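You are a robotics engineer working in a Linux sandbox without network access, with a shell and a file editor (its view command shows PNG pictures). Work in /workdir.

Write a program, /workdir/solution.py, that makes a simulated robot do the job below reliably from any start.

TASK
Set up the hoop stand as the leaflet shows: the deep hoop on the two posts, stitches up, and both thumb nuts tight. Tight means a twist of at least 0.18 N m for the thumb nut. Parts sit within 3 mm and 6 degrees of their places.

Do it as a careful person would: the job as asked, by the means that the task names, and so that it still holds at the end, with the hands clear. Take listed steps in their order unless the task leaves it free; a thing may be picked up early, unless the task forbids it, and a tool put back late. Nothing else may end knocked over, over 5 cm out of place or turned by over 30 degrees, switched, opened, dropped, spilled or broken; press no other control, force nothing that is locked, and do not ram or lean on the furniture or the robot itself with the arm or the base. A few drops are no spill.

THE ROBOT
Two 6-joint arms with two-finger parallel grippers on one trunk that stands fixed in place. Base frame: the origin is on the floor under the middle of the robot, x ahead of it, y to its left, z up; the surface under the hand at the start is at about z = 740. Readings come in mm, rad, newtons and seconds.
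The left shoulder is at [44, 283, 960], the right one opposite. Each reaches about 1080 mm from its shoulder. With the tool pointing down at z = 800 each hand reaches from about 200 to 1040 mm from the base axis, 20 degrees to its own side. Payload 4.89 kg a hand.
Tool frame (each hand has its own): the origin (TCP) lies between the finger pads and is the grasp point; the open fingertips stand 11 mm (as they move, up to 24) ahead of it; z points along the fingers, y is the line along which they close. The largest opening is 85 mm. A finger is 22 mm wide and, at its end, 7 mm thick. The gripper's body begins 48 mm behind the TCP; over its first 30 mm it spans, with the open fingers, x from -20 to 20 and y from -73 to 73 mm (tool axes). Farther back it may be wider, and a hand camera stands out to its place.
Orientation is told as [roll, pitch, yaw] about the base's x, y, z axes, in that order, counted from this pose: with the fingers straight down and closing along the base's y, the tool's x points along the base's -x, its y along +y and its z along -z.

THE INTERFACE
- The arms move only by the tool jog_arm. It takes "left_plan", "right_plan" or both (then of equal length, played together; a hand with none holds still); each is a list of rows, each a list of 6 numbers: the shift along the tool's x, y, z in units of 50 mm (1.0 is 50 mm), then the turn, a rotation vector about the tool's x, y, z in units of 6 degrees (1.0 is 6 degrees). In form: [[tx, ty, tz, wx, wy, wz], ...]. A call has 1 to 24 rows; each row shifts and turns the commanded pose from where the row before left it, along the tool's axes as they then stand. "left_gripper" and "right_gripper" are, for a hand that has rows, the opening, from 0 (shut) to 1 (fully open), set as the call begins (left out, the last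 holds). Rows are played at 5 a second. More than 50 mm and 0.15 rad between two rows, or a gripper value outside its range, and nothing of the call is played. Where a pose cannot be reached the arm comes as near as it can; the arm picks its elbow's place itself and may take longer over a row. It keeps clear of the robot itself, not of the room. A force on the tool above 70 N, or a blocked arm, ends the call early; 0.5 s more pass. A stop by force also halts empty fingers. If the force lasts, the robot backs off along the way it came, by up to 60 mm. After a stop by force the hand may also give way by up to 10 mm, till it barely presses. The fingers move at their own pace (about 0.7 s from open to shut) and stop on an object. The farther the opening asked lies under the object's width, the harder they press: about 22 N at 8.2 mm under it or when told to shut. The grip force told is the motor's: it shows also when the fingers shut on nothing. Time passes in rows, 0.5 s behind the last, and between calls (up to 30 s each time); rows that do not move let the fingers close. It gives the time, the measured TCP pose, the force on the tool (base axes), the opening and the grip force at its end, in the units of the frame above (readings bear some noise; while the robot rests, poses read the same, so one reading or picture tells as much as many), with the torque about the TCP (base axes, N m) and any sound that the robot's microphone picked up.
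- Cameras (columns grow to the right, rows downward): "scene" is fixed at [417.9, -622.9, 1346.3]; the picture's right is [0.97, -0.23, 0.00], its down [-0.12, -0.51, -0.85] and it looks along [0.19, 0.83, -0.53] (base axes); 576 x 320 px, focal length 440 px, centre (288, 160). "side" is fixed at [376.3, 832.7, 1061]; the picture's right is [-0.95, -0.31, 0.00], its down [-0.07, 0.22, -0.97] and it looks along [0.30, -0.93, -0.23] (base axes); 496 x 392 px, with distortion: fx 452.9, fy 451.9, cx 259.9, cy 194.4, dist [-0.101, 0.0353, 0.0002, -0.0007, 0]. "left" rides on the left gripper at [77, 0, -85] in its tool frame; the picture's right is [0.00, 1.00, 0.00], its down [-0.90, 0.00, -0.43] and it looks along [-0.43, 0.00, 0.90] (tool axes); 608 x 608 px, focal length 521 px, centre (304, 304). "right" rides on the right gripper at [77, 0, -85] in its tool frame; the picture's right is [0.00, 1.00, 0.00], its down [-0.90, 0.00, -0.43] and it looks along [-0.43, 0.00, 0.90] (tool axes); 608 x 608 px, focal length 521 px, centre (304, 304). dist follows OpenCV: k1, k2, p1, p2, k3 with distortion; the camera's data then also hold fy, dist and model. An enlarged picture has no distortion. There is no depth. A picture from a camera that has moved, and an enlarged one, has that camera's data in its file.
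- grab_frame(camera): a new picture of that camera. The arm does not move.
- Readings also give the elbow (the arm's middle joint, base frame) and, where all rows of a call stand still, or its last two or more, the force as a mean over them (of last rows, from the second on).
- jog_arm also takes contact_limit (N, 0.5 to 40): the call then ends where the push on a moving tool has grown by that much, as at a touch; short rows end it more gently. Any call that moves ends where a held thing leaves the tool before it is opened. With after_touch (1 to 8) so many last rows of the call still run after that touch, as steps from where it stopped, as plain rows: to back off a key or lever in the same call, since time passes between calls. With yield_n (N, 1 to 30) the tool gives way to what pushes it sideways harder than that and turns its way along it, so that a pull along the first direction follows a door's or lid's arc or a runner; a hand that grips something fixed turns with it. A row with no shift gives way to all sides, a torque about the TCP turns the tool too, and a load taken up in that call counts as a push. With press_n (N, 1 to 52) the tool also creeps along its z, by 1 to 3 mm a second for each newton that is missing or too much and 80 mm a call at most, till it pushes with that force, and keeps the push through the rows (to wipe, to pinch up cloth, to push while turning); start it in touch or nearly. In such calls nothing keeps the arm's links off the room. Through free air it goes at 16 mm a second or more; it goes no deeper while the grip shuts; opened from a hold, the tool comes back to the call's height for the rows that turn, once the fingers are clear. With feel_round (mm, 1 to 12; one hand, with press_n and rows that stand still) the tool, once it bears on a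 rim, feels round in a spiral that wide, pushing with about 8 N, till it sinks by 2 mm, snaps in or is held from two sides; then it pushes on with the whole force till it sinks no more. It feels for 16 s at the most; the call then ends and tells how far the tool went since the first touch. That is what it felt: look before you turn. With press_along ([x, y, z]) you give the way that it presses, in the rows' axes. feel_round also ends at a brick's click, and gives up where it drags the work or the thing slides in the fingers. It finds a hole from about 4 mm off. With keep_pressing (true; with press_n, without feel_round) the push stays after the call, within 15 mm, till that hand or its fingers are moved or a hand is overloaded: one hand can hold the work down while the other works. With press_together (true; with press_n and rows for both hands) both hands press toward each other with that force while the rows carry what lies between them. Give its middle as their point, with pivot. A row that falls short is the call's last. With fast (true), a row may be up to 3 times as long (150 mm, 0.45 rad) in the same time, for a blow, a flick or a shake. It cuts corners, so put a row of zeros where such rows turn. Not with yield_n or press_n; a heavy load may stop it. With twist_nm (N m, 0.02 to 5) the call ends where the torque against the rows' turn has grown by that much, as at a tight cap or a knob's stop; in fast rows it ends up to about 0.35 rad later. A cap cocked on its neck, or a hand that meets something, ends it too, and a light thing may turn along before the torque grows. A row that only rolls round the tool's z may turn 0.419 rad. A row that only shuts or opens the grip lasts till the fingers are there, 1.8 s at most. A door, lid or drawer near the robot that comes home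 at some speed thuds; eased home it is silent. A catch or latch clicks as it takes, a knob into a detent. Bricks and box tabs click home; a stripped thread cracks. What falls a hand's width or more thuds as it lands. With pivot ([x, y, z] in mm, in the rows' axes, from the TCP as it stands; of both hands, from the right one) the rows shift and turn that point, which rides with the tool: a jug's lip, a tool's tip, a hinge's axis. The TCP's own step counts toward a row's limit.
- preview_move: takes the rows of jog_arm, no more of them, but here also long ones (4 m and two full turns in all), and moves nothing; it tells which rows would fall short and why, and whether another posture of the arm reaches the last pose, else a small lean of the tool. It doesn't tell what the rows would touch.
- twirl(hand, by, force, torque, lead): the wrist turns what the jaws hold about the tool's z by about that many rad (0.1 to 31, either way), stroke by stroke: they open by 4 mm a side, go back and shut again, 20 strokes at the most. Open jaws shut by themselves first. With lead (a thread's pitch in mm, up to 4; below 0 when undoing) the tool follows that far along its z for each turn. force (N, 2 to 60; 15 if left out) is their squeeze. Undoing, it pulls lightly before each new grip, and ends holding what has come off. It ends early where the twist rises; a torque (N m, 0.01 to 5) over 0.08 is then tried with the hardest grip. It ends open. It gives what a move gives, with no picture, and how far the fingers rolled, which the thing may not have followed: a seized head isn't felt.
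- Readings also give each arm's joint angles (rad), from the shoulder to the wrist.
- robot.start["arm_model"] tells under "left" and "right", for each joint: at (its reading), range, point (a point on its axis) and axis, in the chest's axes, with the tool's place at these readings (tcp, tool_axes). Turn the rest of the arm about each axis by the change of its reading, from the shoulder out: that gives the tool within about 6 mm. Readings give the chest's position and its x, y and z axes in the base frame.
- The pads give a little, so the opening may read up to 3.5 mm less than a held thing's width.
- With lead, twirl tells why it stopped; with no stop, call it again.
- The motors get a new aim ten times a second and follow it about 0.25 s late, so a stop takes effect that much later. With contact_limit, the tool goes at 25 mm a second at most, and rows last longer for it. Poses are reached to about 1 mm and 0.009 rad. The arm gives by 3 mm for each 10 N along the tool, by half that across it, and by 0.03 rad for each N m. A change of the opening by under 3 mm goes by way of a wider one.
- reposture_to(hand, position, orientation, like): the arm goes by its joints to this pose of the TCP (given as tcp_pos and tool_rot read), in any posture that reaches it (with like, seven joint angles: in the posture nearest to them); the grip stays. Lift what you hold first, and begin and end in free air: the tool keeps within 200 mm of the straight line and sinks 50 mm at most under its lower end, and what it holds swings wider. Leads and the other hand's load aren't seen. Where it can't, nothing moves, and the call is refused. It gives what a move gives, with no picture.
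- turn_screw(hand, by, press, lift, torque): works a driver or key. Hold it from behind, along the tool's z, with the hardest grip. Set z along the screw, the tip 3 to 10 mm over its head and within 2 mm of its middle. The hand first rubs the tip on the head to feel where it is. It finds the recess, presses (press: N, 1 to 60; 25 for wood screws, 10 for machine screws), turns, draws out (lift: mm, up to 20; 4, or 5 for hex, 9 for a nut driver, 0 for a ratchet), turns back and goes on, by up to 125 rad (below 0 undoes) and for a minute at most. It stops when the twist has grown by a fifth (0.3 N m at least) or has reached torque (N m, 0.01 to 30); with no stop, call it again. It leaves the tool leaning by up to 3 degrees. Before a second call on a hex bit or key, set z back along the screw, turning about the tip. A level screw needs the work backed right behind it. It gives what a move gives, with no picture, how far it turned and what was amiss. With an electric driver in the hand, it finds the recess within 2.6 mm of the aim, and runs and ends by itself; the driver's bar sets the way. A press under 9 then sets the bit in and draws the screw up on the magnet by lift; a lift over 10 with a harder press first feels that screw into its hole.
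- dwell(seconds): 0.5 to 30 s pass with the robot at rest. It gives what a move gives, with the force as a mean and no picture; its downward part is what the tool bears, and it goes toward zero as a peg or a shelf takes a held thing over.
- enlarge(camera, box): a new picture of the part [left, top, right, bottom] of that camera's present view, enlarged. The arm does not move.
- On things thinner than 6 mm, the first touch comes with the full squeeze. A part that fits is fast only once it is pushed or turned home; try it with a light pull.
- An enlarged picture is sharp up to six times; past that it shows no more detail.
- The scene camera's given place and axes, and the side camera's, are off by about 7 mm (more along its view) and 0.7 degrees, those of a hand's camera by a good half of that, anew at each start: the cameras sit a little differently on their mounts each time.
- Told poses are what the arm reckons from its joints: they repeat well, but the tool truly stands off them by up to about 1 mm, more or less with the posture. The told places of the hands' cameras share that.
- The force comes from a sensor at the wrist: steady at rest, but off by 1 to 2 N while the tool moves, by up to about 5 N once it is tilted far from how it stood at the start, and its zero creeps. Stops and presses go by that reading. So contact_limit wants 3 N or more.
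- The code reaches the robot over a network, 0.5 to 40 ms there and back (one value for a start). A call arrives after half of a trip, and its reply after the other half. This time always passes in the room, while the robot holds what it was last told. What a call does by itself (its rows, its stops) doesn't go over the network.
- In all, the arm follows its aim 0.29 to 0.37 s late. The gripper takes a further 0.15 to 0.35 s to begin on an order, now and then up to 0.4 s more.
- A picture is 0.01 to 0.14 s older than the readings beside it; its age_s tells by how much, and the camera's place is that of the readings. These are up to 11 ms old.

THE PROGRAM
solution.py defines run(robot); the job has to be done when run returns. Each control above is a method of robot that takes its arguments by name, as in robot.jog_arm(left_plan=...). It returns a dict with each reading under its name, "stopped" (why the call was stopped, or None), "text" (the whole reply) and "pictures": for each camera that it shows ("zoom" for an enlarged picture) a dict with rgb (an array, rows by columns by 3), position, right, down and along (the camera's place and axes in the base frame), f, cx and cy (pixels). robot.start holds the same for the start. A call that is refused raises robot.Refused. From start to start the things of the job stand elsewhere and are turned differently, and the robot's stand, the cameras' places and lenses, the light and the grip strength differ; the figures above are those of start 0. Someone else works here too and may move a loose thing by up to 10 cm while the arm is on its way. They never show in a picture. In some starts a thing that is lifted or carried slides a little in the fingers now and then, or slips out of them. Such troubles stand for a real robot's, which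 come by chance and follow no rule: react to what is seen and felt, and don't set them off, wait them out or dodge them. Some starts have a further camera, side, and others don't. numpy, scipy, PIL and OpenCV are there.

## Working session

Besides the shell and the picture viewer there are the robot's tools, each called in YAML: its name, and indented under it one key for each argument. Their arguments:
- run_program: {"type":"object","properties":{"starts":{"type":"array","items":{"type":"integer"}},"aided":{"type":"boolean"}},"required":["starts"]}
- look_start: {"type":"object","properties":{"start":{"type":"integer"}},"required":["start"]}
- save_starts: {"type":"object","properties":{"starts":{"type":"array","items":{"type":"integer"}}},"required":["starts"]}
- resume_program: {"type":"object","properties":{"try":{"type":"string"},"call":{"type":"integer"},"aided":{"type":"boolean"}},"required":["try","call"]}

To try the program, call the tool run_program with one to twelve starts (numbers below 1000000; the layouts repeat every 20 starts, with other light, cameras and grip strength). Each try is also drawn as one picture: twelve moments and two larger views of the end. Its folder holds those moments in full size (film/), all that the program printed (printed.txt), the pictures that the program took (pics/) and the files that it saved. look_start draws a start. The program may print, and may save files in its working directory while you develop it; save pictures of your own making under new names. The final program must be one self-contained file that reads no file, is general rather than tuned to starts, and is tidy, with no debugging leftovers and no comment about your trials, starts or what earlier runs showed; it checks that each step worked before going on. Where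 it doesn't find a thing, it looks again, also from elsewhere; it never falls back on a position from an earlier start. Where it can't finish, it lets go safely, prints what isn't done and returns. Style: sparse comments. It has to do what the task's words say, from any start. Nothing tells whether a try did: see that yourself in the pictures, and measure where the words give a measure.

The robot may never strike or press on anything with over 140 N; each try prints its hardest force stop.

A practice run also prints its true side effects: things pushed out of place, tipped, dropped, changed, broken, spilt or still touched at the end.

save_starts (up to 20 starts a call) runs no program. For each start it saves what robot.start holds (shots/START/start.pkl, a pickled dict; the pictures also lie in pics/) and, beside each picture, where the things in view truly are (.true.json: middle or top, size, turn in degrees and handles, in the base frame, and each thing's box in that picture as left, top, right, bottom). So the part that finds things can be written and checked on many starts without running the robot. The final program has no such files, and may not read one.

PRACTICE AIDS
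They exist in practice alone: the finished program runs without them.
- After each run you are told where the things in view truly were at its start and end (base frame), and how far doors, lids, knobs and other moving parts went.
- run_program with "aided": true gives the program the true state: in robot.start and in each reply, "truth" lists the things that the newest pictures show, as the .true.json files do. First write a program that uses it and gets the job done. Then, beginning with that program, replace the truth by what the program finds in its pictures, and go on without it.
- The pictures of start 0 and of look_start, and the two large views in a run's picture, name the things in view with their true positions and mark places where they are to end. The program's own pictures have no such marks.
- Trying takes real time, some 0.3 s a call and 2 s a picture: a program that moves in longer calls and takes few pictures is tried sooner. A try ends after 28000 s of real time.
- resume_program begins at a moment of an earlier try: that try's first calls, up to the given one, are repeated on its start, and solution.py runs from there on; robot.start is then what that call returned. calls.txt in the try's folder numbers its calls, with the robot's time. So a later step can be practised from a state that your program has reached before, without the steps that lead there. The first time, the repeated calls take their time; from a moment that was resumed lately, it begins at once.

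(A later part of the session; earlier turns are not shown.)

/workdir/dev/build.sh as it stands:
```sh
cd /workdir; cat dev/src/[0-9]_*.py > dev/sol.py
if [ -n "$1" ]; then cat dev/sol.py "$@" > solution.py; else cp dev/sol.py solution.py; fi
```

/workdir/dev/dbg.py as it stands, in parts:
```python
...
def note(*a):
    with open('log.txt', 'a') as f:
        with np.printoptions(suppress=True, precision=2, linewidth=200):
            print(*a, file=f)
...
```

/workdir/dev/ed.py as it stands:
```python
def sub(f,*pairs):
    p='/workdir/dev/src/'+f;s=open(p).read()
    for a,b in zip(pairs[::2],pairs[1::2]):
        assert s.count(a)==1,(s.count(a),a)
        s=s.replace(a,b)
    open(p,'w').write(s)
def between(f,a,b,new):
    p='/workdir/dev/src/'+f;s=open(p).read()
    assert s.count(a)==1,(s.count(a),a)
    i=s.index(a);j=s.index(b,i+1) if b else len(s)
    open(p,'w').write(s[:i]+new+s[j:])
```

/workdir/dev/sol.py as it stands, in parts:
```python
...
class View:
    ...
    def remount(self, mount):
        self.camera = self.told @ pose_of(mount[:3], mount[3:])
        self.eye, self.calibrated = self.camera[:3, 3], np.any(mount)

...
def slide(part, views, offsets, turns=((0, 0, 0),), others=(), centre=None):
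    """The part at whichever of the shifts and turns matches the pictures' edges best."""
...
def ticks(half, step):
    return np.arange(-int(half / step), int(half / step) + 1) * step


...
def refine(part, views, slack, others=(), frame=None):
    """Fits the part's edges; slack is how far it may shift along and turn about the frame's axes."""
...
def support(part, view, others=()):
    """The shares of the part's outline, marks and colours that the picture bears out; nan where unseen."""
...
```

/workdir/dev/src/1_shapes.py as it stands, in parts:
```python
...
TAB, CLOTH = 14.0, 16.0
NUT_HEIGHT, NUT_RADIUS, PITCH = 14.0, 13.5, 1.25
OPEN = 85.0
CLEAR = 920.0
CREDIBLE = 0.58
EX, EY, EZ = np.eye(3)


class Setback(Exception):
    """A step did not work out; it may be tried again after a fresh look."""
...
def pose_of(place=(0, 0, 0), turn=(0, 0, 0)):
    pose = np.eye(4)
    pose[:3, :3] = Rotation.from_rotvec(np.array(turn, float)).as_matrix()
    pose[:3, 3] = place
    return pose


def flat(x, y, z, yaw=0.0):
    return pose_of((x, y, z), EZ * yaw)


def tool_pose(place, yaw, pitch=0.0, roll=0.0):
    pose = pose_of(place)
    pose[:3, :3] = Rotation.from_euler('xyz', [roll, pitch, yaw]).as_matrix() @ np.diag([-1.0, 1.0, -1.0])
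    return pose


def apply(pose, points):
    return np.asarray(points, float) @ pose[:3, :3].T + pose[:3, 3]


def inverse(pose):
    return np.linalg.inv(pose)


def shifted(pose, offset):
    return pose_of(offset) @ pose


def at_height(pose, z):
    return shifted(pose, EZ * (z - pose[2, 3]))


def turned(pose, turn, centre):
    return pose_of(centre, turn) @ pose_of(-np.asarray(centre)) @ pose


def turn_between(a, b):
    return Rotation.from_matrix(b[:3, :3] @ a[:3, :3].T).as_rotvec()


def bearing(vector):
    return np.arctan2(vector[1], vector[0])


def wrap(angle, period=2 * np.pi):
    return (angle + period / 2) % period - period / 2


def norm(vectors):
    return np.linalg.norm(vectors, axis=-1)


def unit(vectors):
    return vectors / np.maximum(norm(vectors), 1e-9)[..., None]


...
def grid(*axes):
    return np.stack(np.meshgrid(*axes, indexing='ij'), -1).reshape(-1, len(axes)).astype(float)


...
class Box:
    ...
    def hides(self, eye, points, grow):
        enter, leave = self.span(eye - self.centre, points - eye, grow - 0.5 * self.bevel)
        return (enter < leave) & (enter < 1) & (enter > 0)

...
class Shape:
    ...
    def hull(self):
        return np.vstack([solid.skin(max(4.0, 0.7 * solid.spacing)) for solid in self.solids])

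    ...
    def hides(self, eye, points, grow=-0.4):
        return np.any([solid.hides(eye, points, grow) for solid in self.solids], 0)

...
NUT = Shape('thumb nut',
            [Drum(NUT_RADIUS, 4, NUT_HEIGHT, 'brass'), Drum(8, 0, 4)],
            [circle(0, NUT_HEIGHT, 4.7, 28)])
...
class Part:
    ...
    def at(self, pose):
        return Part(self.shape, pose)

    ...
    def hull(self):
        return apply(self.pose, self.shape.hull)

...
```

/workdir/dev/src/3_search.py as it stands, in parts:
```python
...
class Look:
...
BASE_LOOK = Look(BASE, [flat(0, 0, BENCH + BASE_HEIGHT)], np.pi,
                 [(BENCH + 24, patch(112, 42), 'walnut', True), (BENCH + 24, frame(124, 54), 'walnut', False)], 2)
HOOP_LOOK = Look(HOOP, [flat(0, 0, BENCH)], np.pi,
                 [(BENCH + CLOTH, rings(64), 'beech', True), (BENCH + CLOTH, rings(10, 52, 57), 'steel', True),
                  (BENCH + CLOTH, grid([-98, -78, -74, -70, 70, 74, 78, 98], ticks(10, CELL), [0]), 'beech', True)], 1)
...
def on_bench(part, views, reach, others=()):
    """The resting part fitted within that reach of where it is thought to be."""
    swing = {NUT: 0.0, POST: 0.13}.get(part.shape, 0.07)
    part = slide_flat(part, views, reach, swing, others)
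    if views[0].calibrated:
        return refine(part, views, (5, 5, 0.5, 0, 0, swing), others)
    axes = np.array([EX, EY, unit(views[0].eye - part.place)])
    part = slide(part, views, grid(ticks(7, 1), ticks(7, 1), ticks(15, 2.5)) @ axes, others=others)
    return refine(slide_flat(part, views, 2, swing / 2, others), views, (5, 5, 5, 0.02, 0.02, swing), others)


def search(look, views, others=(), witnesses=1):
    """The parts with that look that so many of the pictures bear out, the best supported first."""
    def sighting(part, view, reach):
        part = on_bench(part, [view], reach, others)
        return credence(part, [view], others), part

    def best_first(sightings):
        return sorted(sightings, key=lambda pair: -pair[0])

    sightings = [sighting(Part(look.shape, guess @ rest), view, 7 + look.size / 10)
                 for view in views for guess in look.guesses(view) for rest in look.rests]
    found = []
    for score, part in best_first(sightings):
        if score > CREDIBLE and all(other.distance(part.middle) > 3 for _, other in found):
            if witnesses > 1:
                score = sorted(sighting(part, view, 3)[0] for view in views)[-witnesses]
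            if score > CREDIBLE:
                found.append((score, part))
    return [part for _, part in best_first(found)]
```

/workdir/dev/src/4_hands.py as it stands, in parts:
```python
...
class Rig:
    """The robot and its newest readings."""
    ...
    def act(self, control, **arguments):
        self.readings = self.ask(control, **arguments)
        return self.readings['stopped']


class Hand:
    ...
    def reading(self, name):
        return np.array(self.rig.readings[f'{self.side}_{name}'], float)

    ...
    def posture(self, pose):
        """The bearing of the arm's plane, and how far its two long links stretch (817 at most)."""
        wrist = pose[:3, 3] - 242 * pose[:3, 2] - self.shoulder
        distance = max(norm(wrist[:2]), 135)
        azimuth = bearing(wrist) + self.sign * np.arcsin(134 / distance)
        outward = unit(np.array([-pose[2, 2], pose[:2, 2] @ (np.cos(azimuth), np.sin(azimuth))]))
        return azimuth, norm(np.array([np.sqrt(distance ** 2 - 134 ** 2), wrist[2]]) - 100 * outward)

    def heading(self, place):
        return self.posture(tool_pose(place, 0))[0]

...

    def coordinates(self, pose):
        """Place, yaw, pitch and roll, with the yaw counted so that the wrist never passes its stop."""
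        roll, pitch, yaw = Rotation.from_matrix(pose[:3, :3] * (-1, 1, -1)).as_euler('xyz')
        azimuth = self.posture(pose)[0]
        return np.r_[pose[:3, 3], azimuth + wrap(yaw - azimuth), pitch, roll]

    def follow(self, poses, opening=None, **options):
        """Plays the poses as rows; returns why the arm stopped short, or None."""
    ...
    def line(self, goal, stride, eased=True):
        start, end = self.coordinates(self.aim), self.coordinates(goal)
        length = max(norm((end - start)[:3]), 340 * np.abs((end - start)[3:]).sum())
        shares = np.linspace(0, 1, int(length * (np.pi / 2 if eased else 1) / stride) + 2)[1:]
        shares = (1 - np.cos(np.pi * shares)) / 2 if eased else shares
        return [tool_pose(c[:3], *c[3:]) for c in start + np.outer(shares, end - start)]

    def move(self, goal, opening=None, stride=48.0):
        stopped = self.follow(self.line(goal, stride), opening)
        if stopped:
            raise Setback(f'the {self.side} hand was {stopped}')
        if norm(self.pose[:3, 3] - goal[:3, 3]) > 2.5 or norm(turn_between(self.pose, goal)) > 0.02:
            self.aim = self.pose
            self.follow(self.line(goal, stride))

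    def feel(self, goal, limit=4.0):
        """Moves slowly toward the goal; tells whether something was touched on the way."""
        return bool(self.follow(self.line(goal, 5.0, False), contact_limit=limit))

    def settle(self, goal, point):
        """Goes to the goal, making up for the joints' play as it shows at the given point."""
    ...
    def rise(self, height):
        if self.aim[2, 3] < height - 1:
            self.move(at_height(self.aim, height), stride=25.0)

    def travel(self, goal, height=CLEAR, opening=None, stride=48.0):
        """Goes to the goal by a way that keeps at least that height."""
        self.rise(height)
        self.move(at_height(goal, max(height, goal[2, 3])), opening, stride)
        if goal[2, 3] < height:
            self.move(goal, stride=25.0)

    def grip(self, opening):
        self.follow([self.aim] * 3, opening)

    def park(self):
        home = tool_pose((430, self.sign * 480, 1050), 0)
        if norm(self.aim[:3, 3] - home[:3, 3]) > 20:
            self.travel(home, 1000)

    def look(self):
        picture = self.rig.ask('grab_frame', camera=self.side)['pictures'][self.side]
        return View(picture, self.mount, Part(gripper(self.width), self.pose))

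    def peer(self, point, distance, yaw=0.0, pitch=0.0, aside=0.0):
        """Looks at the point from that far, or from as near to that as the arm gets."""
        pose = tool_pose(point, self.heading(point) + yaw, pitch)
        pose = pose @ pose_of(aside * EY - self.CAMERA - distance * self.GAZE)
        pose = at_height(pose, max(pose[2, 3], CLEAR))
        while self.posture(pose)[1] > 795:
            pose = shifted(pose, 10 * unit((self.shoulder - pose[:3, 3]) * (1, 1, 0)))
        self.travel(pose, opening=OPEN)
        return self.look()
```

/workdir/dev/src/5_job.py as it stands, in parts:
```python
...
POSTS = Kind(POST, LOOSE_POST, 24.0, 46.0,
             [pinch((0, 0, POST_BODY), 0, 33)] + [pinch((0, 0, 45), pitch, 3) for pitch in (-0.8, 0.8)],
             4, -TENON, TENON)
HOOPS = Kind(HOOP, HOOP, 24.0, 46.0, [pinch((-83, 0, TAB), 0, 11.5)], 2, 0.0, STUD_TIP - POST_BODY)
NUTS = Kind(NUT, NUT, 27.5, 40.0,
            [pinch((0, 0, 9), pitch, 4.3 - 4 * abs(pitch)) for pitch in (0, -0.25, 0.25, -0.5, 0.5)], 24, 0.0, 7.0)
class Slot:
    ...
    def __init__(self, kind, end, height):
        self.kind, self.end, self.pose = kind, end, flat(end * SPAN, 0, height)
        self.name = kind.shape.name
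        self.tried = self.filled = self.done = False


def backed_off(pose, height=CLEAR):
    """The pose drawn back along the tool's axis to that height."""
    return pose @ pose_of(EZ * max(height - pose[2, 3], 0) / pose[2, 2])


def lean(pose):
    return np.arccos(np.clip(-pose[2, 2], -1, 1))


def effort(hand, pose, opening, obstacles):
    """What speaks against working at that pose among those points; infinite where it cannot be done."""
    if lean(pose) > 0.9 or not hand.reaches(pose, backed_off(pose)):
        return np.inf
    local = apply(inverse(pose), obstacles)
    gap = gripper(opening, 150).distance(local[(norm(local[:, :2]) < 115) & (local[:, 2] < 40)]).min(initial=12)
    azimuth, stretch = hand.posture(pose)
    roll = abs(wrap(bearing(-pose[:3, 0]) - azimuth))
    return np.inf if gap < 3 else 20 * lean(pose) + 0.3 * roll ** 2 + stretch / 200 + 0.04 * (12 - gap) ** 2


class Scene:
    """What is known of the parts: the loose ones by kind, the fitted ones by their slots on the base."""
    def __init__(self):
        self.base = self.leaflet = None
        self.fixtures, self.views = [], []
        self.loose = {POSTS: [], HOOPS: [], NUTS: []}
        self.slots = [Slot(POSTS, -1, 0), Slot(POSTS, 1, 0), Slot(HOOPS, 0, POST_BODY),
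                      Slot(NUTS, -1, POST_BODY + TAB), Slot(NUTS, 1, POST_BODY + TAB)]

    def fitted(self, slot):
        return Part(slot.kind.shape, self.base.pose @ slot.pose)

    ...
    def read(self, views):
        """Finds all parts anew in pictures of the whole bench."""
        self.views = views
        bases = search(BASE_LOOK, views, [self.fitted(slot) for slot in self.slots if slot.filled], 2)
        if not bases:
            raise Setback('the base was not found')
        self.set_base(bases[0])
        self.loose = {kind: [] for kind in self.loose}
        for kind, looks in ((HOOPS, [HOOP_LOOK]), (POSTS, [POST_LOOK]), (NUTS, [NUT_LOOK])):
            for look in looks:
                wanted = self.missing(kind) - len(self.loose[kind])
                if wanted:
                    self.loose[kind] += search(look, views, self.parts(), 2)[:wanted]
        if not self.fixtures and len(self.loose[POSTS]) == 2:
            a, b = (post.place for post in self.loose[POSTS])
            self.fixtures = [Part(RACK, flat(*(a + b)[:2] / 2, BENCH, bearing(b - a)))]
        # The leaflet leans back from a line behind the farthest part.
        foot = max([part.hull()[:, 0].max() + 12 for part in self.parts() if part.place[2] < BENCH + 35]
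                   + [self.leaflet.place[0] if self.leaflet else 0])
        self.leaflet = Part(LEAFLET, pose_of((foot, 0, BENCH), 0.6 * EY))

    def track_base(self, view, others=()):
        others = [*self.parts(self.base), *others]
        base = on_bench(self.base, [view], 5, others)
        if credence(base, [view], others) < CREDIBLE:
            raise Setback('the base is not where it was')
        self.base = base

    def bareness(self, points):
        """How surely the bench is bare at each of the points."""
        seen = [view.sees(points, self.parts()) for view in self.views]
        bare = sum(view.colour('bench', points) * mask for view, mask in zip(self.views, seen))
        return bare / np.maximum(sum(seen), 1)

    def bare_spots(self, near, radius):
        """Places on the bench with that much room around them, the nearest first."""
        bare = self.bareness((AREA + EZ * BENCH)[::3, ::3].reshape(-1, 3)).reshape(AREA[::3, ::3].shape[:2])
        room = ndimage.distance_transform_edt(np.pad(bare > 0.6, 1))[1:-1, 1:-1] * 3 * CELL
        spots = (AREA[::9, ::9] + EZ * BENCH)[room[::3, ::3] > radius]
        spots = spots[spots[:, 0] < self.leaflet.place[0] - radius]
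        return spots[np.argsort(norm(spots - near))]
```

```bash
cd /workdir/dev; python3 - <<'E'
from ed import *
sub('4_hands.py','''    def coordinates(self, pose):''','''    def drawn_in(self, pose):
        """The pose, moved toward the shoulder if the arm does not stretch that far."""
        while self.posture(pose)[1] > 809:
            pose = shifted(pose, unit((self.shoulder - pose[:3, 3]) * (1, 1, 0)))
        return pose

    def coordinates(self, pose):''',"return [tool_pose(c[:3], *c[3:]) for c in","return [self.drawn_in(tool_pose(c[:3], *c[3:])) for c in",
"""        if norm(self.pose[:3, 3] - goal[:3, 3]) > 2.5 or norm(turn_between(self.pose, goal)) > 0.02:""",
"""        if norm(self.pose[:3, 3] - self.aim[:3, 3]) > 2.5 or norm(turn_between(self.pose, self.aim)) > 0.02:""",
"""    def feel(self, goal, limit=4.0):""","""    def feel(self, goal, stride=5.0):""",
"self.line(goal, 5.0, False), contact_limit=limit)","self.line(goal, stride, False), contact_limit=4.0)",
"""        pose = at_height(pose, max(pose[2, 3], CLEAR))
        while self.posture(pose)[1] > 795:
            pose = shifted(pose, 10 * unit((self.shoulder - pose[:3, 3]) * (1, 1, 0)))
        self.travel(pose, opening=OPEN)
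""","""        self.travel(at_height(pose, max(pose[2, 3], CLEAR)), opening=OPEN)
""","""    def travel(self, goal, height=CLEAR, opening=None, stride=48.0):
        \"\"\"Goes to the goal by a way that keeps at least that height.\"\"\"
        self.rise(height)
        self.move(at_height(goal, max(height, goal[2, 3])), opening, stride)
        if goal[2, 3] < height:
            self.move(goal, stride=25.0)
""","""    def travel(self, goal, opening=OPEN):
        \"\"\"Goes to the goal, or to as near above it as lets the hand and its load pass over all parts.\"\"\"
        height = CLEAR + (max(0, self.pose[2, 3] - self.load.hull()[:, 2].min() - 24) if self.hold else 0)
        self.rise(height)
        self.move(backed_off(goal, height), *((None, 32.0) if self.hold else (opening, 48.0)))
""","self.travel(home, 1000)","self.travel(home)","self.move(at_height(self.aim, height), stride=25.0)","self.move(backed_off(self.aim, height), stride=20.0)",
"self.travel(at_height(pose, max(pose[2, 3], CLEAR)), opening=OPEN)","self.travel(pose)",
'''    def peer(''','''    def watch_load(self, view, others):
        """Measures how the load sits in the fingers, in which it may have slid or pivoted."""
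        tool, load = self.pose, self.load
        pads = tool @ pose_of(EZ * 15)
        offsets = grid(ticks(9, 0.6), [0], ticks(12, 0.6)) @ tool[:3, :3].T
        turns = np.outer(ticks(0.25, 1.2 / norm(load.hull() - pads[:3, 3]).max()), tool[:3, 1])
        slid = slide(load, [view], offsets, turns, others, pads[:3, 3])
        slid = refine(slid, [view], (2, 0.3, 2, 0.01, 0.03, 0.01), others, pads)
        kept = refine(load, [view], (0.4, 0.3, 0.3, 0.004, 0.006, 0.006), others, pads)
        load = slid if credence(slid, [view], others) > credence(kept, [view], others) + 0.04 else kept
        if credence(load, [view], others) < 0.45:
            raise Setback(f'the {load.shape.name} does not sit in the fingers as it should')
        self.hold = load.at(inverse(tool) @ load.pose)

    def peer(''')
sub('1_shapes.py','''def turned(pose''','''def backed_off(pose, height=CLEAR):
    """The tool pose drawn back along its axis to that height, if it is lower."""
    return pose @ pose_of(EZ * max(height - pose[2, 3], 0) / pose[2, 2])


def lean(pose):
    return np.arccos(np.clip(-pose[2, 2], -1, 1))


def turned(pose''','''def at_height(pose, z):
    return shifted(pose, EZ * (z - pose[2, 3]))


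''','')
between('5_job.py','def backed_off','def effort','')
sub('3_search.py',"(5, 5, 0.5, 0, 0, swing)","(5, 5, 0.5 if swing else 0.1, 0, 0, swing)",
"others=(), witnesses=1):","others=(), witnesses=1, hint=None):",
"""    found = []
""","""    sightings += [sighting(hint, view, 4) for view in views if hint]
    found = []
""")
sub('5_job.py',"""        bases = search(BASE_LOOK, views, [self.fitted(slot) for slot in self.slots if slot.filled], 2)
""","""        bases = search(BASE_LOOK, views, [self.fitted(slot) for slot in self.slots if slot.tried], 2, self.base)
""","""        self.loose = {kind: [] for kind in self.loose}
""","""        self.loose = {kind: [] for kind in self.loose}
        for slot in reversed(self.slots):
            slot.filled = slot.kind is POSTS and self.hoop_slot.filled or slot.tried and self.holds(slot, views, 2)
""","""    def fitted(self, slot):""","""        self.hoop_slot = self.slots[2]

    def fitted(self, slot):""","POST_BODY + TAB)]\n\n","POST_BODY + TAB)]\n")
between('5_job.py',"    def track_base(","    def bareness",'''    def holds(self, slot, views, witnesses=1):
        """Whether so many pictures show the slot's part in place; a nut may be anywhere along its thread."""
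        part, others = self.fitted(slot), self.parts(slot)
        parts = [part.at(shifted(part.pose, EZ * z)) for z in ((0, 3.5, 7) if slot.kind is NUTS else (0,))]
        scores = [max(credence(on_bench(part, [view], 2, others), [view], others) for part in parts) for view in views]
        return sorted(scores)[-witnesses] > CREDIBLE - 0.1

    def track(self, view, others=()):
        """Measures the stand's place anew, by the hoop once that is on."""
        slot = self.hoop_slot
        anchor, offset = (self.fitted(slot), slot.pose) if slot.filled else (self.base, np.eye(4))
        others = [*self.parts(self.base, slot), *others]
        anchor = on_bench(anchor, [view], 5, others)
        if credence(anchor, [view], others) < CREDIBLE:
            raise Setback('the stand is not where it was')
        self.base = self.base.at(anchor.pose @ inverse(offset))

    def seat(self, slot, view, others=()):
        """The pose that the slot's part is to have, going by this picture."""
        self.track(view, others)
        pose = self.fitted(slot).pose
        if slot.kind is NUTS:
            below = self.slots[slot.end > 0]
            post = self.fitted(below)
            seen = refine(post, [view], (0.5, 0.5, 0, 0, 0, 0.03), [*self.parts(below), *others])
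            pose = shifted(pose, seen.place - post.place)
        return pose

''')
E
cat > src/6_work.py <<'E'


class Job:
    def __init__(self, robot):
        self.rig, self.scene = Rig(robot), Scene()
        self.hands = [Hand(self.rig, side) for side in ('left', 'right')]
        self.viewpoints = itertools.cycle([(0, 0, 0), (45, -55, -20), (-35, 55, 20), (20, 20, -50)])

    def use(self, hand):
        for other in self.hands:
            if other is not hand:
                other.park()

    def survey(self):
        """Looks over the bench with both hands, each time from somewhere else."""
        offset, shots = next(self.viewpoints), []
        for x, y, pitch in ((455, 70, 0.15), (570, 0, 0.35), (655, 90, 0.15)):
            middle = np.add((x, y, 1110), offset)
            for hand in sorted(self.hands, key=lambda hand: hand.sign * (hand.aim[1, 3] - middle[1])):
                hand.travel(tool_pose(middle + EY * hand.sign * 170, 0, pitch))
            shots += [(hand, hand.look()) for hand in self.hands]
        views = [view for _, view in shots]
        if not all(hand.mount.any() for hand in self.hands):
            targets = [(look, part) for look in (HOOP_LOOK, BASE_LOOK) for part in search(look, views)[:1]]
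            if not targets:
                raise Setback('neither the hoop nor the base was found')
            for hand in self.hands:
                if not hand.mount.any():
                    self.calibrate(hand, *min(targets, key=lambda target: norm(target[1].place - hand.shoulder)))
        for hand, view in shots:
            view.remount(hand.mount)
        self.scene.read(views)

    def calibrate(self, hand, look, target):
        self.use(hand)
        sightings = []
        for stance in ((340, -0.8, 0.1, 60), (260, -0.8, 0, -30), (260, 0, -0.2, 0),
                       (260, 0.8, 0, 30), (340, 0.8, 0.1, -60)):
            view = hand.peer(target.middle, *stance)
            sightings += [(view, fit) for fit in search(look, [view])[:1]]
        if len(sightings) < 4:
            raise Setback(f'the {look.shape.name} is not where it was')
        hand.mount = calibrate(*zip(*sightings), look.rests[0][2, 3])

    def plan(self, kind, part, goal, grasps, obstacles):
        """The easiest way to take the part to the goal: its cost, the hand and the grasp."""
        options = [(np.inf, None, None)]
        others = self.scene.parts(part)
        for hand, grasp in itertools.product(self.hands, grasps):
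            putting = min(effort(hand, goal @ turn @ grasp, kind.opening, obstacles) for turn in kind.turns)
            for turn in kind.turns if putting < np.inf else ():
                pose = part.pose @ turn @ grasp
                cost = putting + effort(hand, pose, kind.opening, obstacles)
                if cost < min(option[0] for option in options):
                    eye = apply(backed_off(pose), hand.CAMERA)
                    hidden = np.any([other.hides(eye, part.hull()[::5]) for other in others], 0).mean()
                    options.append((cost + 6 * hidden, hand, turn @ grasp))
        return min(options, key=lambda option: option[0])

    def take(self, hand, kind, part, grasp):
        name, others, seen = kind.shape.name, self.scene.parts(part), part
        self.use(hand)
        hand.travel(part.pose @ grasp, kind.opening)
        for short in (40, 0):
            view = hand.look()
            seen = on_bench(seen, [view], 5, others)
            if credence(seen, [view], others) < CREDIBLE - 0.1:
                raise Setback(f'the {name} is not where it was')
            pose = seen.pose @ grasp
            hand.move(backed_off(pose, hand.aim[2, 3]), stride=20.0)
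            if hand.feel(pose @ pose_of(-EZ * short)):
                raise Setback(f'the fingers met something on the way to the {name}')
        hand.grip(0)
        if not -4 < hand.width - kind.width < 2:
            hand.grip(kind.opening)
            raise Setback(f'the fingers missed the {name}')
        self.scene.loose[kind].remove(part)
        hand.hold, hand.source = Part(kind.held_shape, inverse(grasp)), seen.pose

    def easiest_turn(self, hand, kind, goal):
        obstacles = self.scene.obstacles()
        costs = [effort(hand, goal @ turn @ inverse(hand.hold.pose), kind.opening, obstacles) for turn in kind.turns]
        if min(costs) == np.inf:
            raise Setback(f'the {hand.side} hand cannot get the {kind.shape.name} to its place')
        return kind.turns[np.argmin(costs)]

    def release(self, hand, kind):
        hand.hold = None
        hand.grip(kind.opening)

    def set_down(self, hand, kind, goal):
        """Puts the load down gently at the goal, which is on the bench."""
        hand.travel(goal @ inverse(hand.hold.pose))
        pose = goal @ inverse(hand.hold.pose)
        if not hand.feel(pose @ pose_of(-EZ * 12)):
            hand.feel(shifted(pose, -EZ), 1.5)
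        self.release(hand, kind)
        self.scene.loose[kind].append(Part(kind.shape, goal))

    def lower_onto(self, hand, slot):
        """Brings the load over its slot, lines it up by sight and lowers it until it rests."""
        kind, scene = slot.kind, self.scene
        turn = self.easiest_turn(hand, kind, scene.fitted(slot).pose)
        hand.travel(scene.fitted(slot).pose @ turn @ inverse(hand.hold.pose))
        slot.tried, slot.done = True, False
        rest = kind.lead if kind is NUTS else 0.0
        for x, y in ((0, 0), (1, 0), (-1, 0), (0, 1), (0, -1)):
            for gap in (30, 4):
                view = hand.look()
                hand.watch_load(view, scene.parts())
                goal = scene.seat(slot, view, [hand.load]) @ turn
                pose = goal @ inverse(hand.hold.pose) @ flat(0.9 * x, 0.9 * y, 0, -0.005 * y)
                lift = EZ * (kind.lead + gap)
                hand.settle(shifted(pose, lift), apply(goal, EZ * kind.nose) + lift)
            hand.feel(shifted(hand.aim, EZ * (rest - 1.5) - lift), 0.6 if kind is NUTS else 1.5)
            hand.watch_load(hand.look(), scene.parts())
            if apply(inverse(goal), hand.load.hull())[:, 2].max() < kind.held_shape.hull[:, 2].max() + rest + 3:
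                return goal
            hand.move(shifted(hand.aim, EZ * (kind.lead + 10)), stride=6.0)
        raise Setback(f'the {slot.name} would not go on')

    def fill(self, slot):
        kind, scene = slot.kind, self.scene
        hand = next((hand for hand in self.hands if hand.hold), None) or self.fetch(slot)
        goal = self.lower_onto(hand, slot)
        if kind is NUTS:
            self.start_thread(hand, goal)
        self.release(hand, kind)
        hand.rise(CLEAR + 15)
        slot.filled = scene.holds(slot, [hand.look()])
        if not slot.filled:
            raise Setback(f'the {slot.name} did not stay in its place')

    def fetch(self, slot):
        kind, scene = slot.kind, self.scene
        if not scene.loose[kind]:
            raise Setback(f'a {slot.name} was not found')
        for _ in range(2):
            plans = [(*self.plan_for(slot, part), part) for part in scene.loose[kind]]
            cost, hand, grasp, part = min(plans, key=lambda plan: plan[0])
            if cost < np.inf:
                self.take(hand, kind, part, grasp)
                return hand
            self.shift(slot, part)
        raise Setback(f'no hand can take the {slot.name} to its place')

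    def plan_for(self, slot, part, *ignored):
        obstacles = self.scene.obstacles(slot, part, *ignored, finished=slot.kind is NUTS)
        grasps = slot.kind.grasps[:1] if slot.kind is NUTS else slot.kind.grasps
        return self.plan(slot.kind, part, self.scene.fitted(slot).pose, grasps, obstacles)

    def shift(self, slot, part):
        """Moves a part to a bare spot from which it can be taken to its slot."""
        kind, scene = slot.kind, self.scene
        for spot in scene.bare_spots(part.place, norm(part.hull()[:, :2] - part.place[:2]).max() + 22):
            goal = shifted(part.pose, (spot - part.place) * (1, 1, 0))
            if self.plan_for(slot, part.at(goal), part)[0] < 12:
                cost, hand, grasp = self.plan(kind, part, goal, kind.grasps, scene.obstacles(part))
                if cost < np.inf:
                    self.take(hand, kind, part, grasp)
                    return self.set_down(hand, kind, goal @ self.easiest_turn(hand, kind, goal))
        raise Setback(f'there is no way to get at the {slot.name}')

    def start_thread(self, hand, goal):
        """Turns the nut onto the thread before the fingers first let go of it."""
        room = 2.7 + wrap(bearing(-hand.aim[:3, 0]) - hand.posture(hand.aim)[0])
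        angles = np.linspace(0, min(room, 2.4), 19)[1:]
        hand.follow([shifted(turned(hand.aim, -EZ * angle, goal[:3, 3]), -EZ * 0.5 * angle) for angle in angles])

    def tighten(self, slot):
        scene = self.scene
        place = scene.fitted(slot).pose @ NUTS.grasps[0]
        able = [hand for hand in self.hands if hand.posture(backed_off(place))[1] < 805]
        if not able:
            raise Setback('the stand is out of reach')
        hand = min(able, key=lambda hand: norm((hand.aim - place)[:3, 3]))
        self.use(hand)
        yaw = hand.heading(place[:3, 3])
        for _ in range(7):
            hand.travel(tool_pose(place[:3, 3] + EZ * 35, yaw), NUTS.opening)
            nut, left = self.measure_nut(hand, slot)
            if slot.twist >= TIGHT and left < 2.5:
                return
            pose = tool_pose(apply(nut.pose, NUTS.grasps[0][:3, 3]), yaw)
            hand.settle(shifted(pose, EZ * 14), nut.place)
            if hand.feel(shifted(hand.aim, -EZ * 14), 2.0):
                raise Setback('the fingers met something on the way to the thumb nut')
            for _ in range(4):
                stopped = self.rig.act('twirl', hand=hand.side, by=15.5, force=15, torque=0.26, lead=PITCH)
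                hand.aim = hand.pose
                if stopped or hand.aim[2, 3] < place[2, 3] - 0.5:
                    break
            slot.twist = self.try_twist(hand) if stopped and 'torque' in stopped else 0.0
        raise Setback('the thumb nut does not get tight')

    def measure_nut(self, hand, slot):
        """The nut on its stud, and how far it stands above its seat."""
        view, others = hand.look(), self.scene.parts(slot)
        seated = Part(NUT, self.scene.seat(slot, view))
        nut = slide(seated, [view], grid(ticks(0.6, 0.3), ticks(0.6, 0.3), np.arange(-1, 9, 0.4)), others=others)
        nut = refine(nut, [view], (0.4, 0.4, 2, 0, 0, 0), others)
        if credence(nut, [view], others) < 0.4:
            raise Setback('the thumb nut is not on its stud')
        return nut, nut.place[2] - seated.place[2]

    def try_twist(self, hand):
        """Turns the nut on in small steps until the wrist feels it tight; returns the twist reached."""
        hand.grip(0)
        zero, twist = hand.reading('torque')[2], 0.0
        for _ in range(14):
            hand.follow([hand.aim @ pose_of(turn=EZ * 0.006)] * 3)
            twist = max(twist, hand.reading('torque')[2] - zero)
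            if twist > 0.24:
                break
        hand.grip(NUTS.opening)
        return twist

    def work(self):
        scene = self.scene
        self.survey()
        for slot in scene.slots:
            if slot.kind is HOOPS and not slot.filled and not any(hand.hold for hand in self.hands):
                # Nuts that the hoop would overhang are moved out first.
                for nut in list(scene.loose[NUTS]):
                    if all(self.plan_for(later, nut)[0] == np.inf for later in scene.slots[3:]):
                        self.shift(scene.slots[3], nut)
            if not slot.filled:
                self.fill(slot)
            if slot.kind is NUTS and not slot.done:
                self.tighten(slot)
            slot.done = True

    def run(self):
        for _ in range(6):
            try:
                self.work()
                break
            except Setback as setback:
                print(f'Setback: {setback}.')
                for hand in self.hands:
                    if hand.hold and hand.width < 12:
                        hand.hold = None
        for hand in self.hands:
            hand.park()
        print('not done:', [slot.name for slot in self.scene.slots if not (slot.filled and slot.done)])


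def run(robot):
    Job(robot).run()
E
python3 - <<'E'
from ed import *
sub('1_shapes.py',"CREDIBLE = 0.58\n","CREDIBLE = 0.58\nTIGHT = 0.2\n")
sub('5_job.py',"self.filled = self.done = False\n","self.filled = self.done = False\n        self.twist = 0.0\n")
E
cat > dbg2.py <<'E'

def _desc(x):
    if isinstance(x, Part): return '%s%s rv%s' % (x.shape.name[0], np.round(x.place, 2).tolist(), np.round(Rotation.from_matrix(x.pose[:3, :3]).as_euler('xyz'), 3).tolist())
    if isinstance(x, Hand): return x.side
    if isinstance(x, Slot): return '%s%+d' % (x.name, x.end)
    if isinstance(x, Kind): return x.shape.name
    if isinstance(x, Look): return x.shape.name
    if isinstance(x, View): return 'v%d' % x.index
    if isinstance(x, np.ndarray): return str(np.round(x[:3, 3], 2).tolist()) if x.shape == (4, 4) else str(np.round(x, 4).tolist()) if x.size < 8 else '..'
    if isinstance(x, (tuple, list)): return '(' + ', '.join(map(_desc, x)) + ')' if len(x) < 4 else '[%d]' % len(x)
    if isinstance(x, (float, np.floating)): return '%.3f' % x
    return str(x) if isinstance(x, (int, str, bool, np.bool_, type(None))) else ''
def _draw(view, part):
    with open('fits.pkl', 'ab') as f:
        _pk.dump((view.index, [k for k, v in globals().items() if v is part.shape][0], part.pose), f)
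def _trace(cls, name, pre=True, extra=None):
    if not hasattr(cls, name): return
    f = getattr(cls, name)
    def g(*a, **k):
        if pre: note('>', name, *map(_desc, a))
        try: r = f(*a, **k)
        except Setback as e:
            if not getattr(e, 'told', 0): note('!!', name, e); e.told = 1
            raise
        if r is not None or extra: note('<', name, _desc(r) if r is not None else '', extra(r, *a, **k) if extra else '')
        return r
    setattr(cls, name, g)
_LAST = []
_cred = credence
def credence(part, views, others=()):
    r = _cred(part, views, others); _LAST[:] = [part, views, others, r]; return r
def _last(*a, **k):
    part, views, others, r = _LAST; _draw(views[0], part)
    return '%s %s %s' % (_desc(views[0]), _desc(part), np.round(support(part, views[0], others), 2))
for _n in ('survey', 'take', 'set_down', 'lower_onto', 'fill', 'shift', 'start_thread', 'tighten', 'try_twist', 'inspect', 'turn_over', 'recover'): _trace(Job, _n)
_trace(Job, 'calibrate', True, lambda r, s, h, *a: _desc(h.mount))
_trace(Job, 'plan_for', False)
_trace(Job, 'measure_nut', False, _last)
_trace(Scene, 'read', False, lambda r, s, *a: '; '.join(map(_desc, s.parts())))
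_trace(Scene, 'track', False, _last)
_trace(Scene, 'holds', False, _last)
_trace(Scene, 'seat', False)
_trace(Hand, 'watch_load', False, lambda r, h, *a: _last() + ' hold ' + _desc(h.hold))
E
sh build.sh dev/dbg.py dev/dbg2.py; python3 -c "import sys;sys.path.insert(0,'/workdir');import solution"
```

```text
(no output)
```

run_program:
  starts: [1]
  aided: true

```text
start 1: the program ran to its end; ended at 655 s after 211 calls; force stops 0; side effects: none; picture: runs/012_start1/film.png
truly, at the start (base frame, mm): hoop stand base middle [551.0, -8.0, 755.0], turned 68.0 degrees; square post middle [425.0, 118.0, 803.0], turned -90.0 degrees; square post middle [425.0, 62.0, 803.0], turned -90.0 degrees; deep embroidery hoop middle [572.0, 263.0, 748.0], turned 4.0 degrees; thumb nut middle [367.0, 87.0, 747.0], turned 108.0 degrees; thumb nut middle [422.0, 190.0, 747.0], turned 24.0 degrees; red tape gun middle [564.0, 452.0, 769.0], turned 10.0 degrees; notched arm middle [540.0, -169.0, 750.0], turned -180.0 degrees; notched arm middle [540.0, -227.0, 750.0], turned 180.0 degrees; hoop stand leaflet middle [813.0, 118.0, 873.0], turned -93.0 degrees; skein swift leaflet middle [834.0, -375.0, 873.0], turned -90.0 degrees; swift foot middle [585.0, -395.0, 789.0], turned -90.0 degrees; brown carton right wall middle [520.0, 630.0, 744.0], turned to 2.0 degrees (shut 90.0, open 0.0); brown carton back top flap middle [604.0, 660.0, 751.0], turned to 0.0 degrees (shut 90.0, open 0.0)
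truly, at the end (base frame, mm): hoop stand base middle [551.0, -8.0, 755.0], turned 68.0 degrees; square post middle [518.0, -89.0, 813.0], turned -25.0 degrees; square post middle [585.0, 74.0, 813.0], turned -115.0 degrees; deep embroidery hoop middle [556.0, -10.0, 863.0], turned -112.0 degrees; thumb nut middle [518.0, -89.0, 876.0], turned 111.0 degrees; thumb nut middle [585.0, 74.0, 876.0], turned 78.0 degrees; swift peg middle [435.0, -575.0, 786.0], turned -90.0 degrees; swift peg middle [485.0, -575.0, 786.0], turned -90.0 degrees; swift peg middle [535.0, -575.0, 786.0], turned -90.0 degrees; swift knob middle [415.0, -453.0, 752.0], turned -90.0 degrees; swift peg middle [585.0, -575.0, 786.0], turned -90.0 degrees; bearing ring middle [415.0, -380.0, 745.0], turned -90.0 degrees; red tape gun middle [564.0, 452.0, 769.0], turned 10.0 degrees; swift foot middle [585.0, -395.0, 789.0], turned -90.0 degrees; brown carton back bottom flap middle [436.0, 660.0, 751.0], turned to 0.0 degrees (shut 90.0, open 0.0); bearing ring middle [415.0, -310.0, 745.0], turned -90.0 degrees
truly, parts that move: brown carton right wall turns from 90 (shut) to 0 (open) degrees: 2 at the start, 2 to 2 on the way, 2 at the end; brown carton back top flap turns from 90 (shut) to 0 (open) degrees: 0 at the start, 0 to 0 on the way, 0 at the end; brown carton back wall turns from 90 (shut) to 0 (open) degrees: 178 at the start, 178 to 178 on the way, 178 at the end; brown carton back bottom flap turns from 90 (shut) to 0 (open) degrees: 0 at the start, 0 to 0 on the way, 0 at the end
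not done: []
```

```bash
cd /workdir
grep -v -e '^  #' -e '^  view' -e '< seat' -e '^> fill' -e '^> lower' runs/012_start1/log.txt | sed 's/, / /g' | cut -c1-190 | sed -n '3,200p' | grep -v plan_for
```

```text
< calibrate  [1.1768 1.2655 -2.2726 -0.0055 0.0077 -0.0014]
> calibrate  right base b[553.2 -3.63 773.67] rv[0.002 -0.015 1.178]
< calibrate  [-1.5763 -0.546 3.359 0.0052 -0.0053 -0.0041]
< read  b[550.1 -7.75 769.96] rv[-0.0 -0.0 1.182]; r[423.89 89.51 740.0] rv[0.0 0.0 1.576]; p[424.03 61.58 760.0] rv[0.0 -0.0 -0.013]; p[423.75 117.43 759.98] rv[-0.0 0.0 0.017]; h[570.98 25
> take  left post p[423.75 117.43 759.98] rv[-0.0 0.0 0.017] [0.0 0.0 75.43]
< watch_load  v18 p[516.67 -88.92 915.84] rv[0.004 0.004 1.183] [0.91  nan 0.98] hold p[0.05 -0.79 75.36] rv[-3.14 -0.006 1.57]
< track  v18 b[550.54 -8.25 770.04] rv[-0.0 -0.0 1.182] [1.   1.   0.92]
< watch_load  v19 p[516.91 -88.98 819.44] rv[0.005 0.004 1.185] [0.86  nan 0.98] hold p[0.2 -0.59 75.36] rv[-3.139 -0.006 1.571]
< track  v19 b[551.35 -8.29 769.69] rv[-0.0 -0.0 1.179] [0.97 1.   0.94]
< watch_load  v20 p[517.82 -89.58 770.85] rv[-0.006 -0.004 1.175] [1.    nan 0.97] hold p[-0.0 -0.33 75.25] rv[-3.14 -0.005 1.572]
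< lower_onto [517.73 -89.62 769.69] 
< holds True v21 p[517.79 -89.76 770.24] rv[0.0 -0.0 1.174] [1.   1.   0.99]
> take  left post p[424.03 61.58 760.0] rv[0.0 -0.0 -0.013] [0.0 0.0 75.43]
< watch_load  v24 p[585.71 72.97 915.22] rv[-0.0 0.003 -0.391] [0.88  nan 0.98] hold p[-0.42 0.03 75.38] rv[-3.137 0.002 -3.141]
< track  v24 b[550.65 -7.95 769.6] rv[-0.0 -0.0 1.181] [1.   1.   0.93]
< watch_load  v25 p[584.05 73.99 818.81] rv[-0.001 0.004 -0.392] [0.88  nan 0.97] hold p[-0.4 -0.06 75.19] rv[-3.137 0.001 -3.141]
< track  v25 b[551.15 -8.21 769.25] rv[-0.0 -0.0 1.18] [1.   0.91 0.96]
< watch_load  v26 p[584.39 73.14 770.66] rv[-0.001 0.002 -0.392] [1.    nan 0.96] hold p[-0.44 -0.09 75.14] rv[-3.138 0.003 -3.141]
< lower_onto [584.67 73.16 769.25] 
< holds True v27 p[584.34 73.2 769.92] rv[0.0 0.0 1.181] [1.   0.69 0.99]
> take  left hoop h[570.98 257.19 740.03] rv[-0.0 0.0 0.065] [-83.0 0.0 25.93]
< watch_load  v30 h[551.98 -9.25 899.48] rv[0.002 -0.029 -1.953] [0.95 0.79 1.  ] hold h[-84.27 0.29 21.12] rv[-3.141 0.029 3.136]
< track  v30 b[550.47 -8.33 769.53] rv[-0.0 -0.0 1.179] [0.93  nan 0.98]
< watch_load  v31 h[550.71 -8.29 902.78] rv[0.001 0.026 -1.965] [1.   0.94 1.  ] hold h[-84.28 0.49 24.38] rv[-3.139 -0.003 3.14]
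< track  v31 b[550.84 -8.55 769.73] rv[-0.0 -0.0 1.179] [0.93  nan 0.99]
< watch_load  v32 h[550.76 -8.53 855.45] rv[0.003 0.003 -1.956] [0.93 0.8  0.99] hold h[-84.0 0.13 24.69] rv[-3.139 -0.007 3.139]
< lower_onto [550.84 -8.55 854.73] 
< holds True v33 h[550.63 -8.41 855.05] rv[-0.0 -0.0 1.187] [0.93 0.95 0.94]
> take  right thumb nut t[365.34 87.08 740.0] rv[0.0 0.0 -0.0] [0.0 0.0 28.13]
< watch_load  v36 t[516.52 -88.85 896.29] rv[-0.002 -0.001 0.658] [0.88 0.79 0.92] hold t[-0.47 -0.29 27.91] rv[3.141 -0.002 -2.618]
< track  v36 h[551.6 -7.99 854.92] rv[-0.0 -0.0 1.185] [0.93  nan 0.96]
< watch_load  v37 t[517.69 -90.0 905.98] rv[-0.003 0.001 0.665] [0.96 1.   0.91] hold t[-0.33 -0.1 27.92] rv[3.139 -0.004 -2.618]
< track  v37 h[551.01 -7.99 855.04] rv[-0.0 -0.0 1.188] [0.95 0.92 0.95]
< watch_load  v38 t[517.38 -89.64 876.64] rv[-0.002 -0.002 0.665] [0.94 0.89 0.93] hold t[0.02 -0.36 28.07] rv[3.137 -0.006 -2.618]
< lower_onto [517.54 -89.66 869.04] 
> start_thread  right [517.54 -89.66 869.04]
< holds True v39 t[517.5 -89.93 876.04] rv[-0.0 -0.0 1.188] [0.87 0.68 0.74]
> tighten  thumb nut-1
< track  v40 h[550.71 -8.29 855.08] rv[-0.0 0.0 1.19] [0.78 0.97 0.97]
< measure_nut (t[516.79 -90.26 877.2] rv[-0.0 0.0 1.19] 8.121) v40 t[516.79 -90.26 877.2] rv[-0.0 0.0 1.19] [0.89 0.61 0.88]
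> try_twist  right
< try_twist 0.320 
< track  v41 h[550.78 -8.55 855.07] rv[-0.0 0.0 1.188] [0.79 0.97 0.97]
< measure_nut (t[516.88 -89.81 870.21] rv[-0.0 0.0 1.188] 1.138) v41 t[516.88 -89.81 870.21] rv[-0.0 0.0 1.188] [0.86 0.75 0.84]
> take  left thumb nut t[421.18 189.91 740.0] rv[-0.0 -0.0 0.0] [0.0 0.0 28.13]
< watch_load  v44 t[584.03 74.13 895.18] rv[0.003 -0.003 1.447] [0.94 0.64 0.93] hold t[-0.63 0.17 27.92] rv[-3.141 0.0 2.88]
< track  v44 h[550.82 -8.6 855.44] rv[-0.0 0.0 1.184] [0.98 0.88 0.95]
< watch_load  v45 t[583.02 72.23 905.94] rv[0.003 -0.002 1.447] [0.94 0.71 0.98] hold t[-0.32 0.15 28.06] rv[-3.141 -0.0 2.88]
< track  v45 h[550.78 -8.86 855.6] rv[-0.0 0.0 1.183] [1.   0.9  0.95]
< watch_load  v46 t[584.03 73.41 876.41] rv[0.002 -0.003 1.447] [0.87 0.57 0.85] hold t[-0.61 0.18 27.89] rv[-3.141 0.0 2.88]
< lower_onto [584.24 73.06 869.6] 
> start_thread  left [584.24 73.06 869.6]
< holds True v47 t[584.6 73.22 876.61] rv[-0.0 0.0 1.183] [0.92 0.96 0.93]
> tighten  thumb nut+1
< track  v48 h[550.76 -8.24 855.53] rv[-0.0 0.0 1.188] [0.7  1.   0.97]
< measure_nut (t[583.74 73.59 877.46] rv[-0.0 0.0 1.188] 7.929) v48 t[583.74 73.59 877.46] rv[-0.0 0.0 1.188] [0.95 0.64 0.8 ]
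> try_twist  left
< try_twist 0.250 
< track  v49 h[550.5 -8.31 855.53] rv[-0.0 0.0 1.185] [0.81 1.   0.97]
< measure_nut (t[583.74 73.58 870.41] rv[-0.0 0.0 1.185] 0.875) v49 t[583.74 73.58 870.41] rv[-0.0 0.0 1.185] [0.92 0.57 0.76]
```

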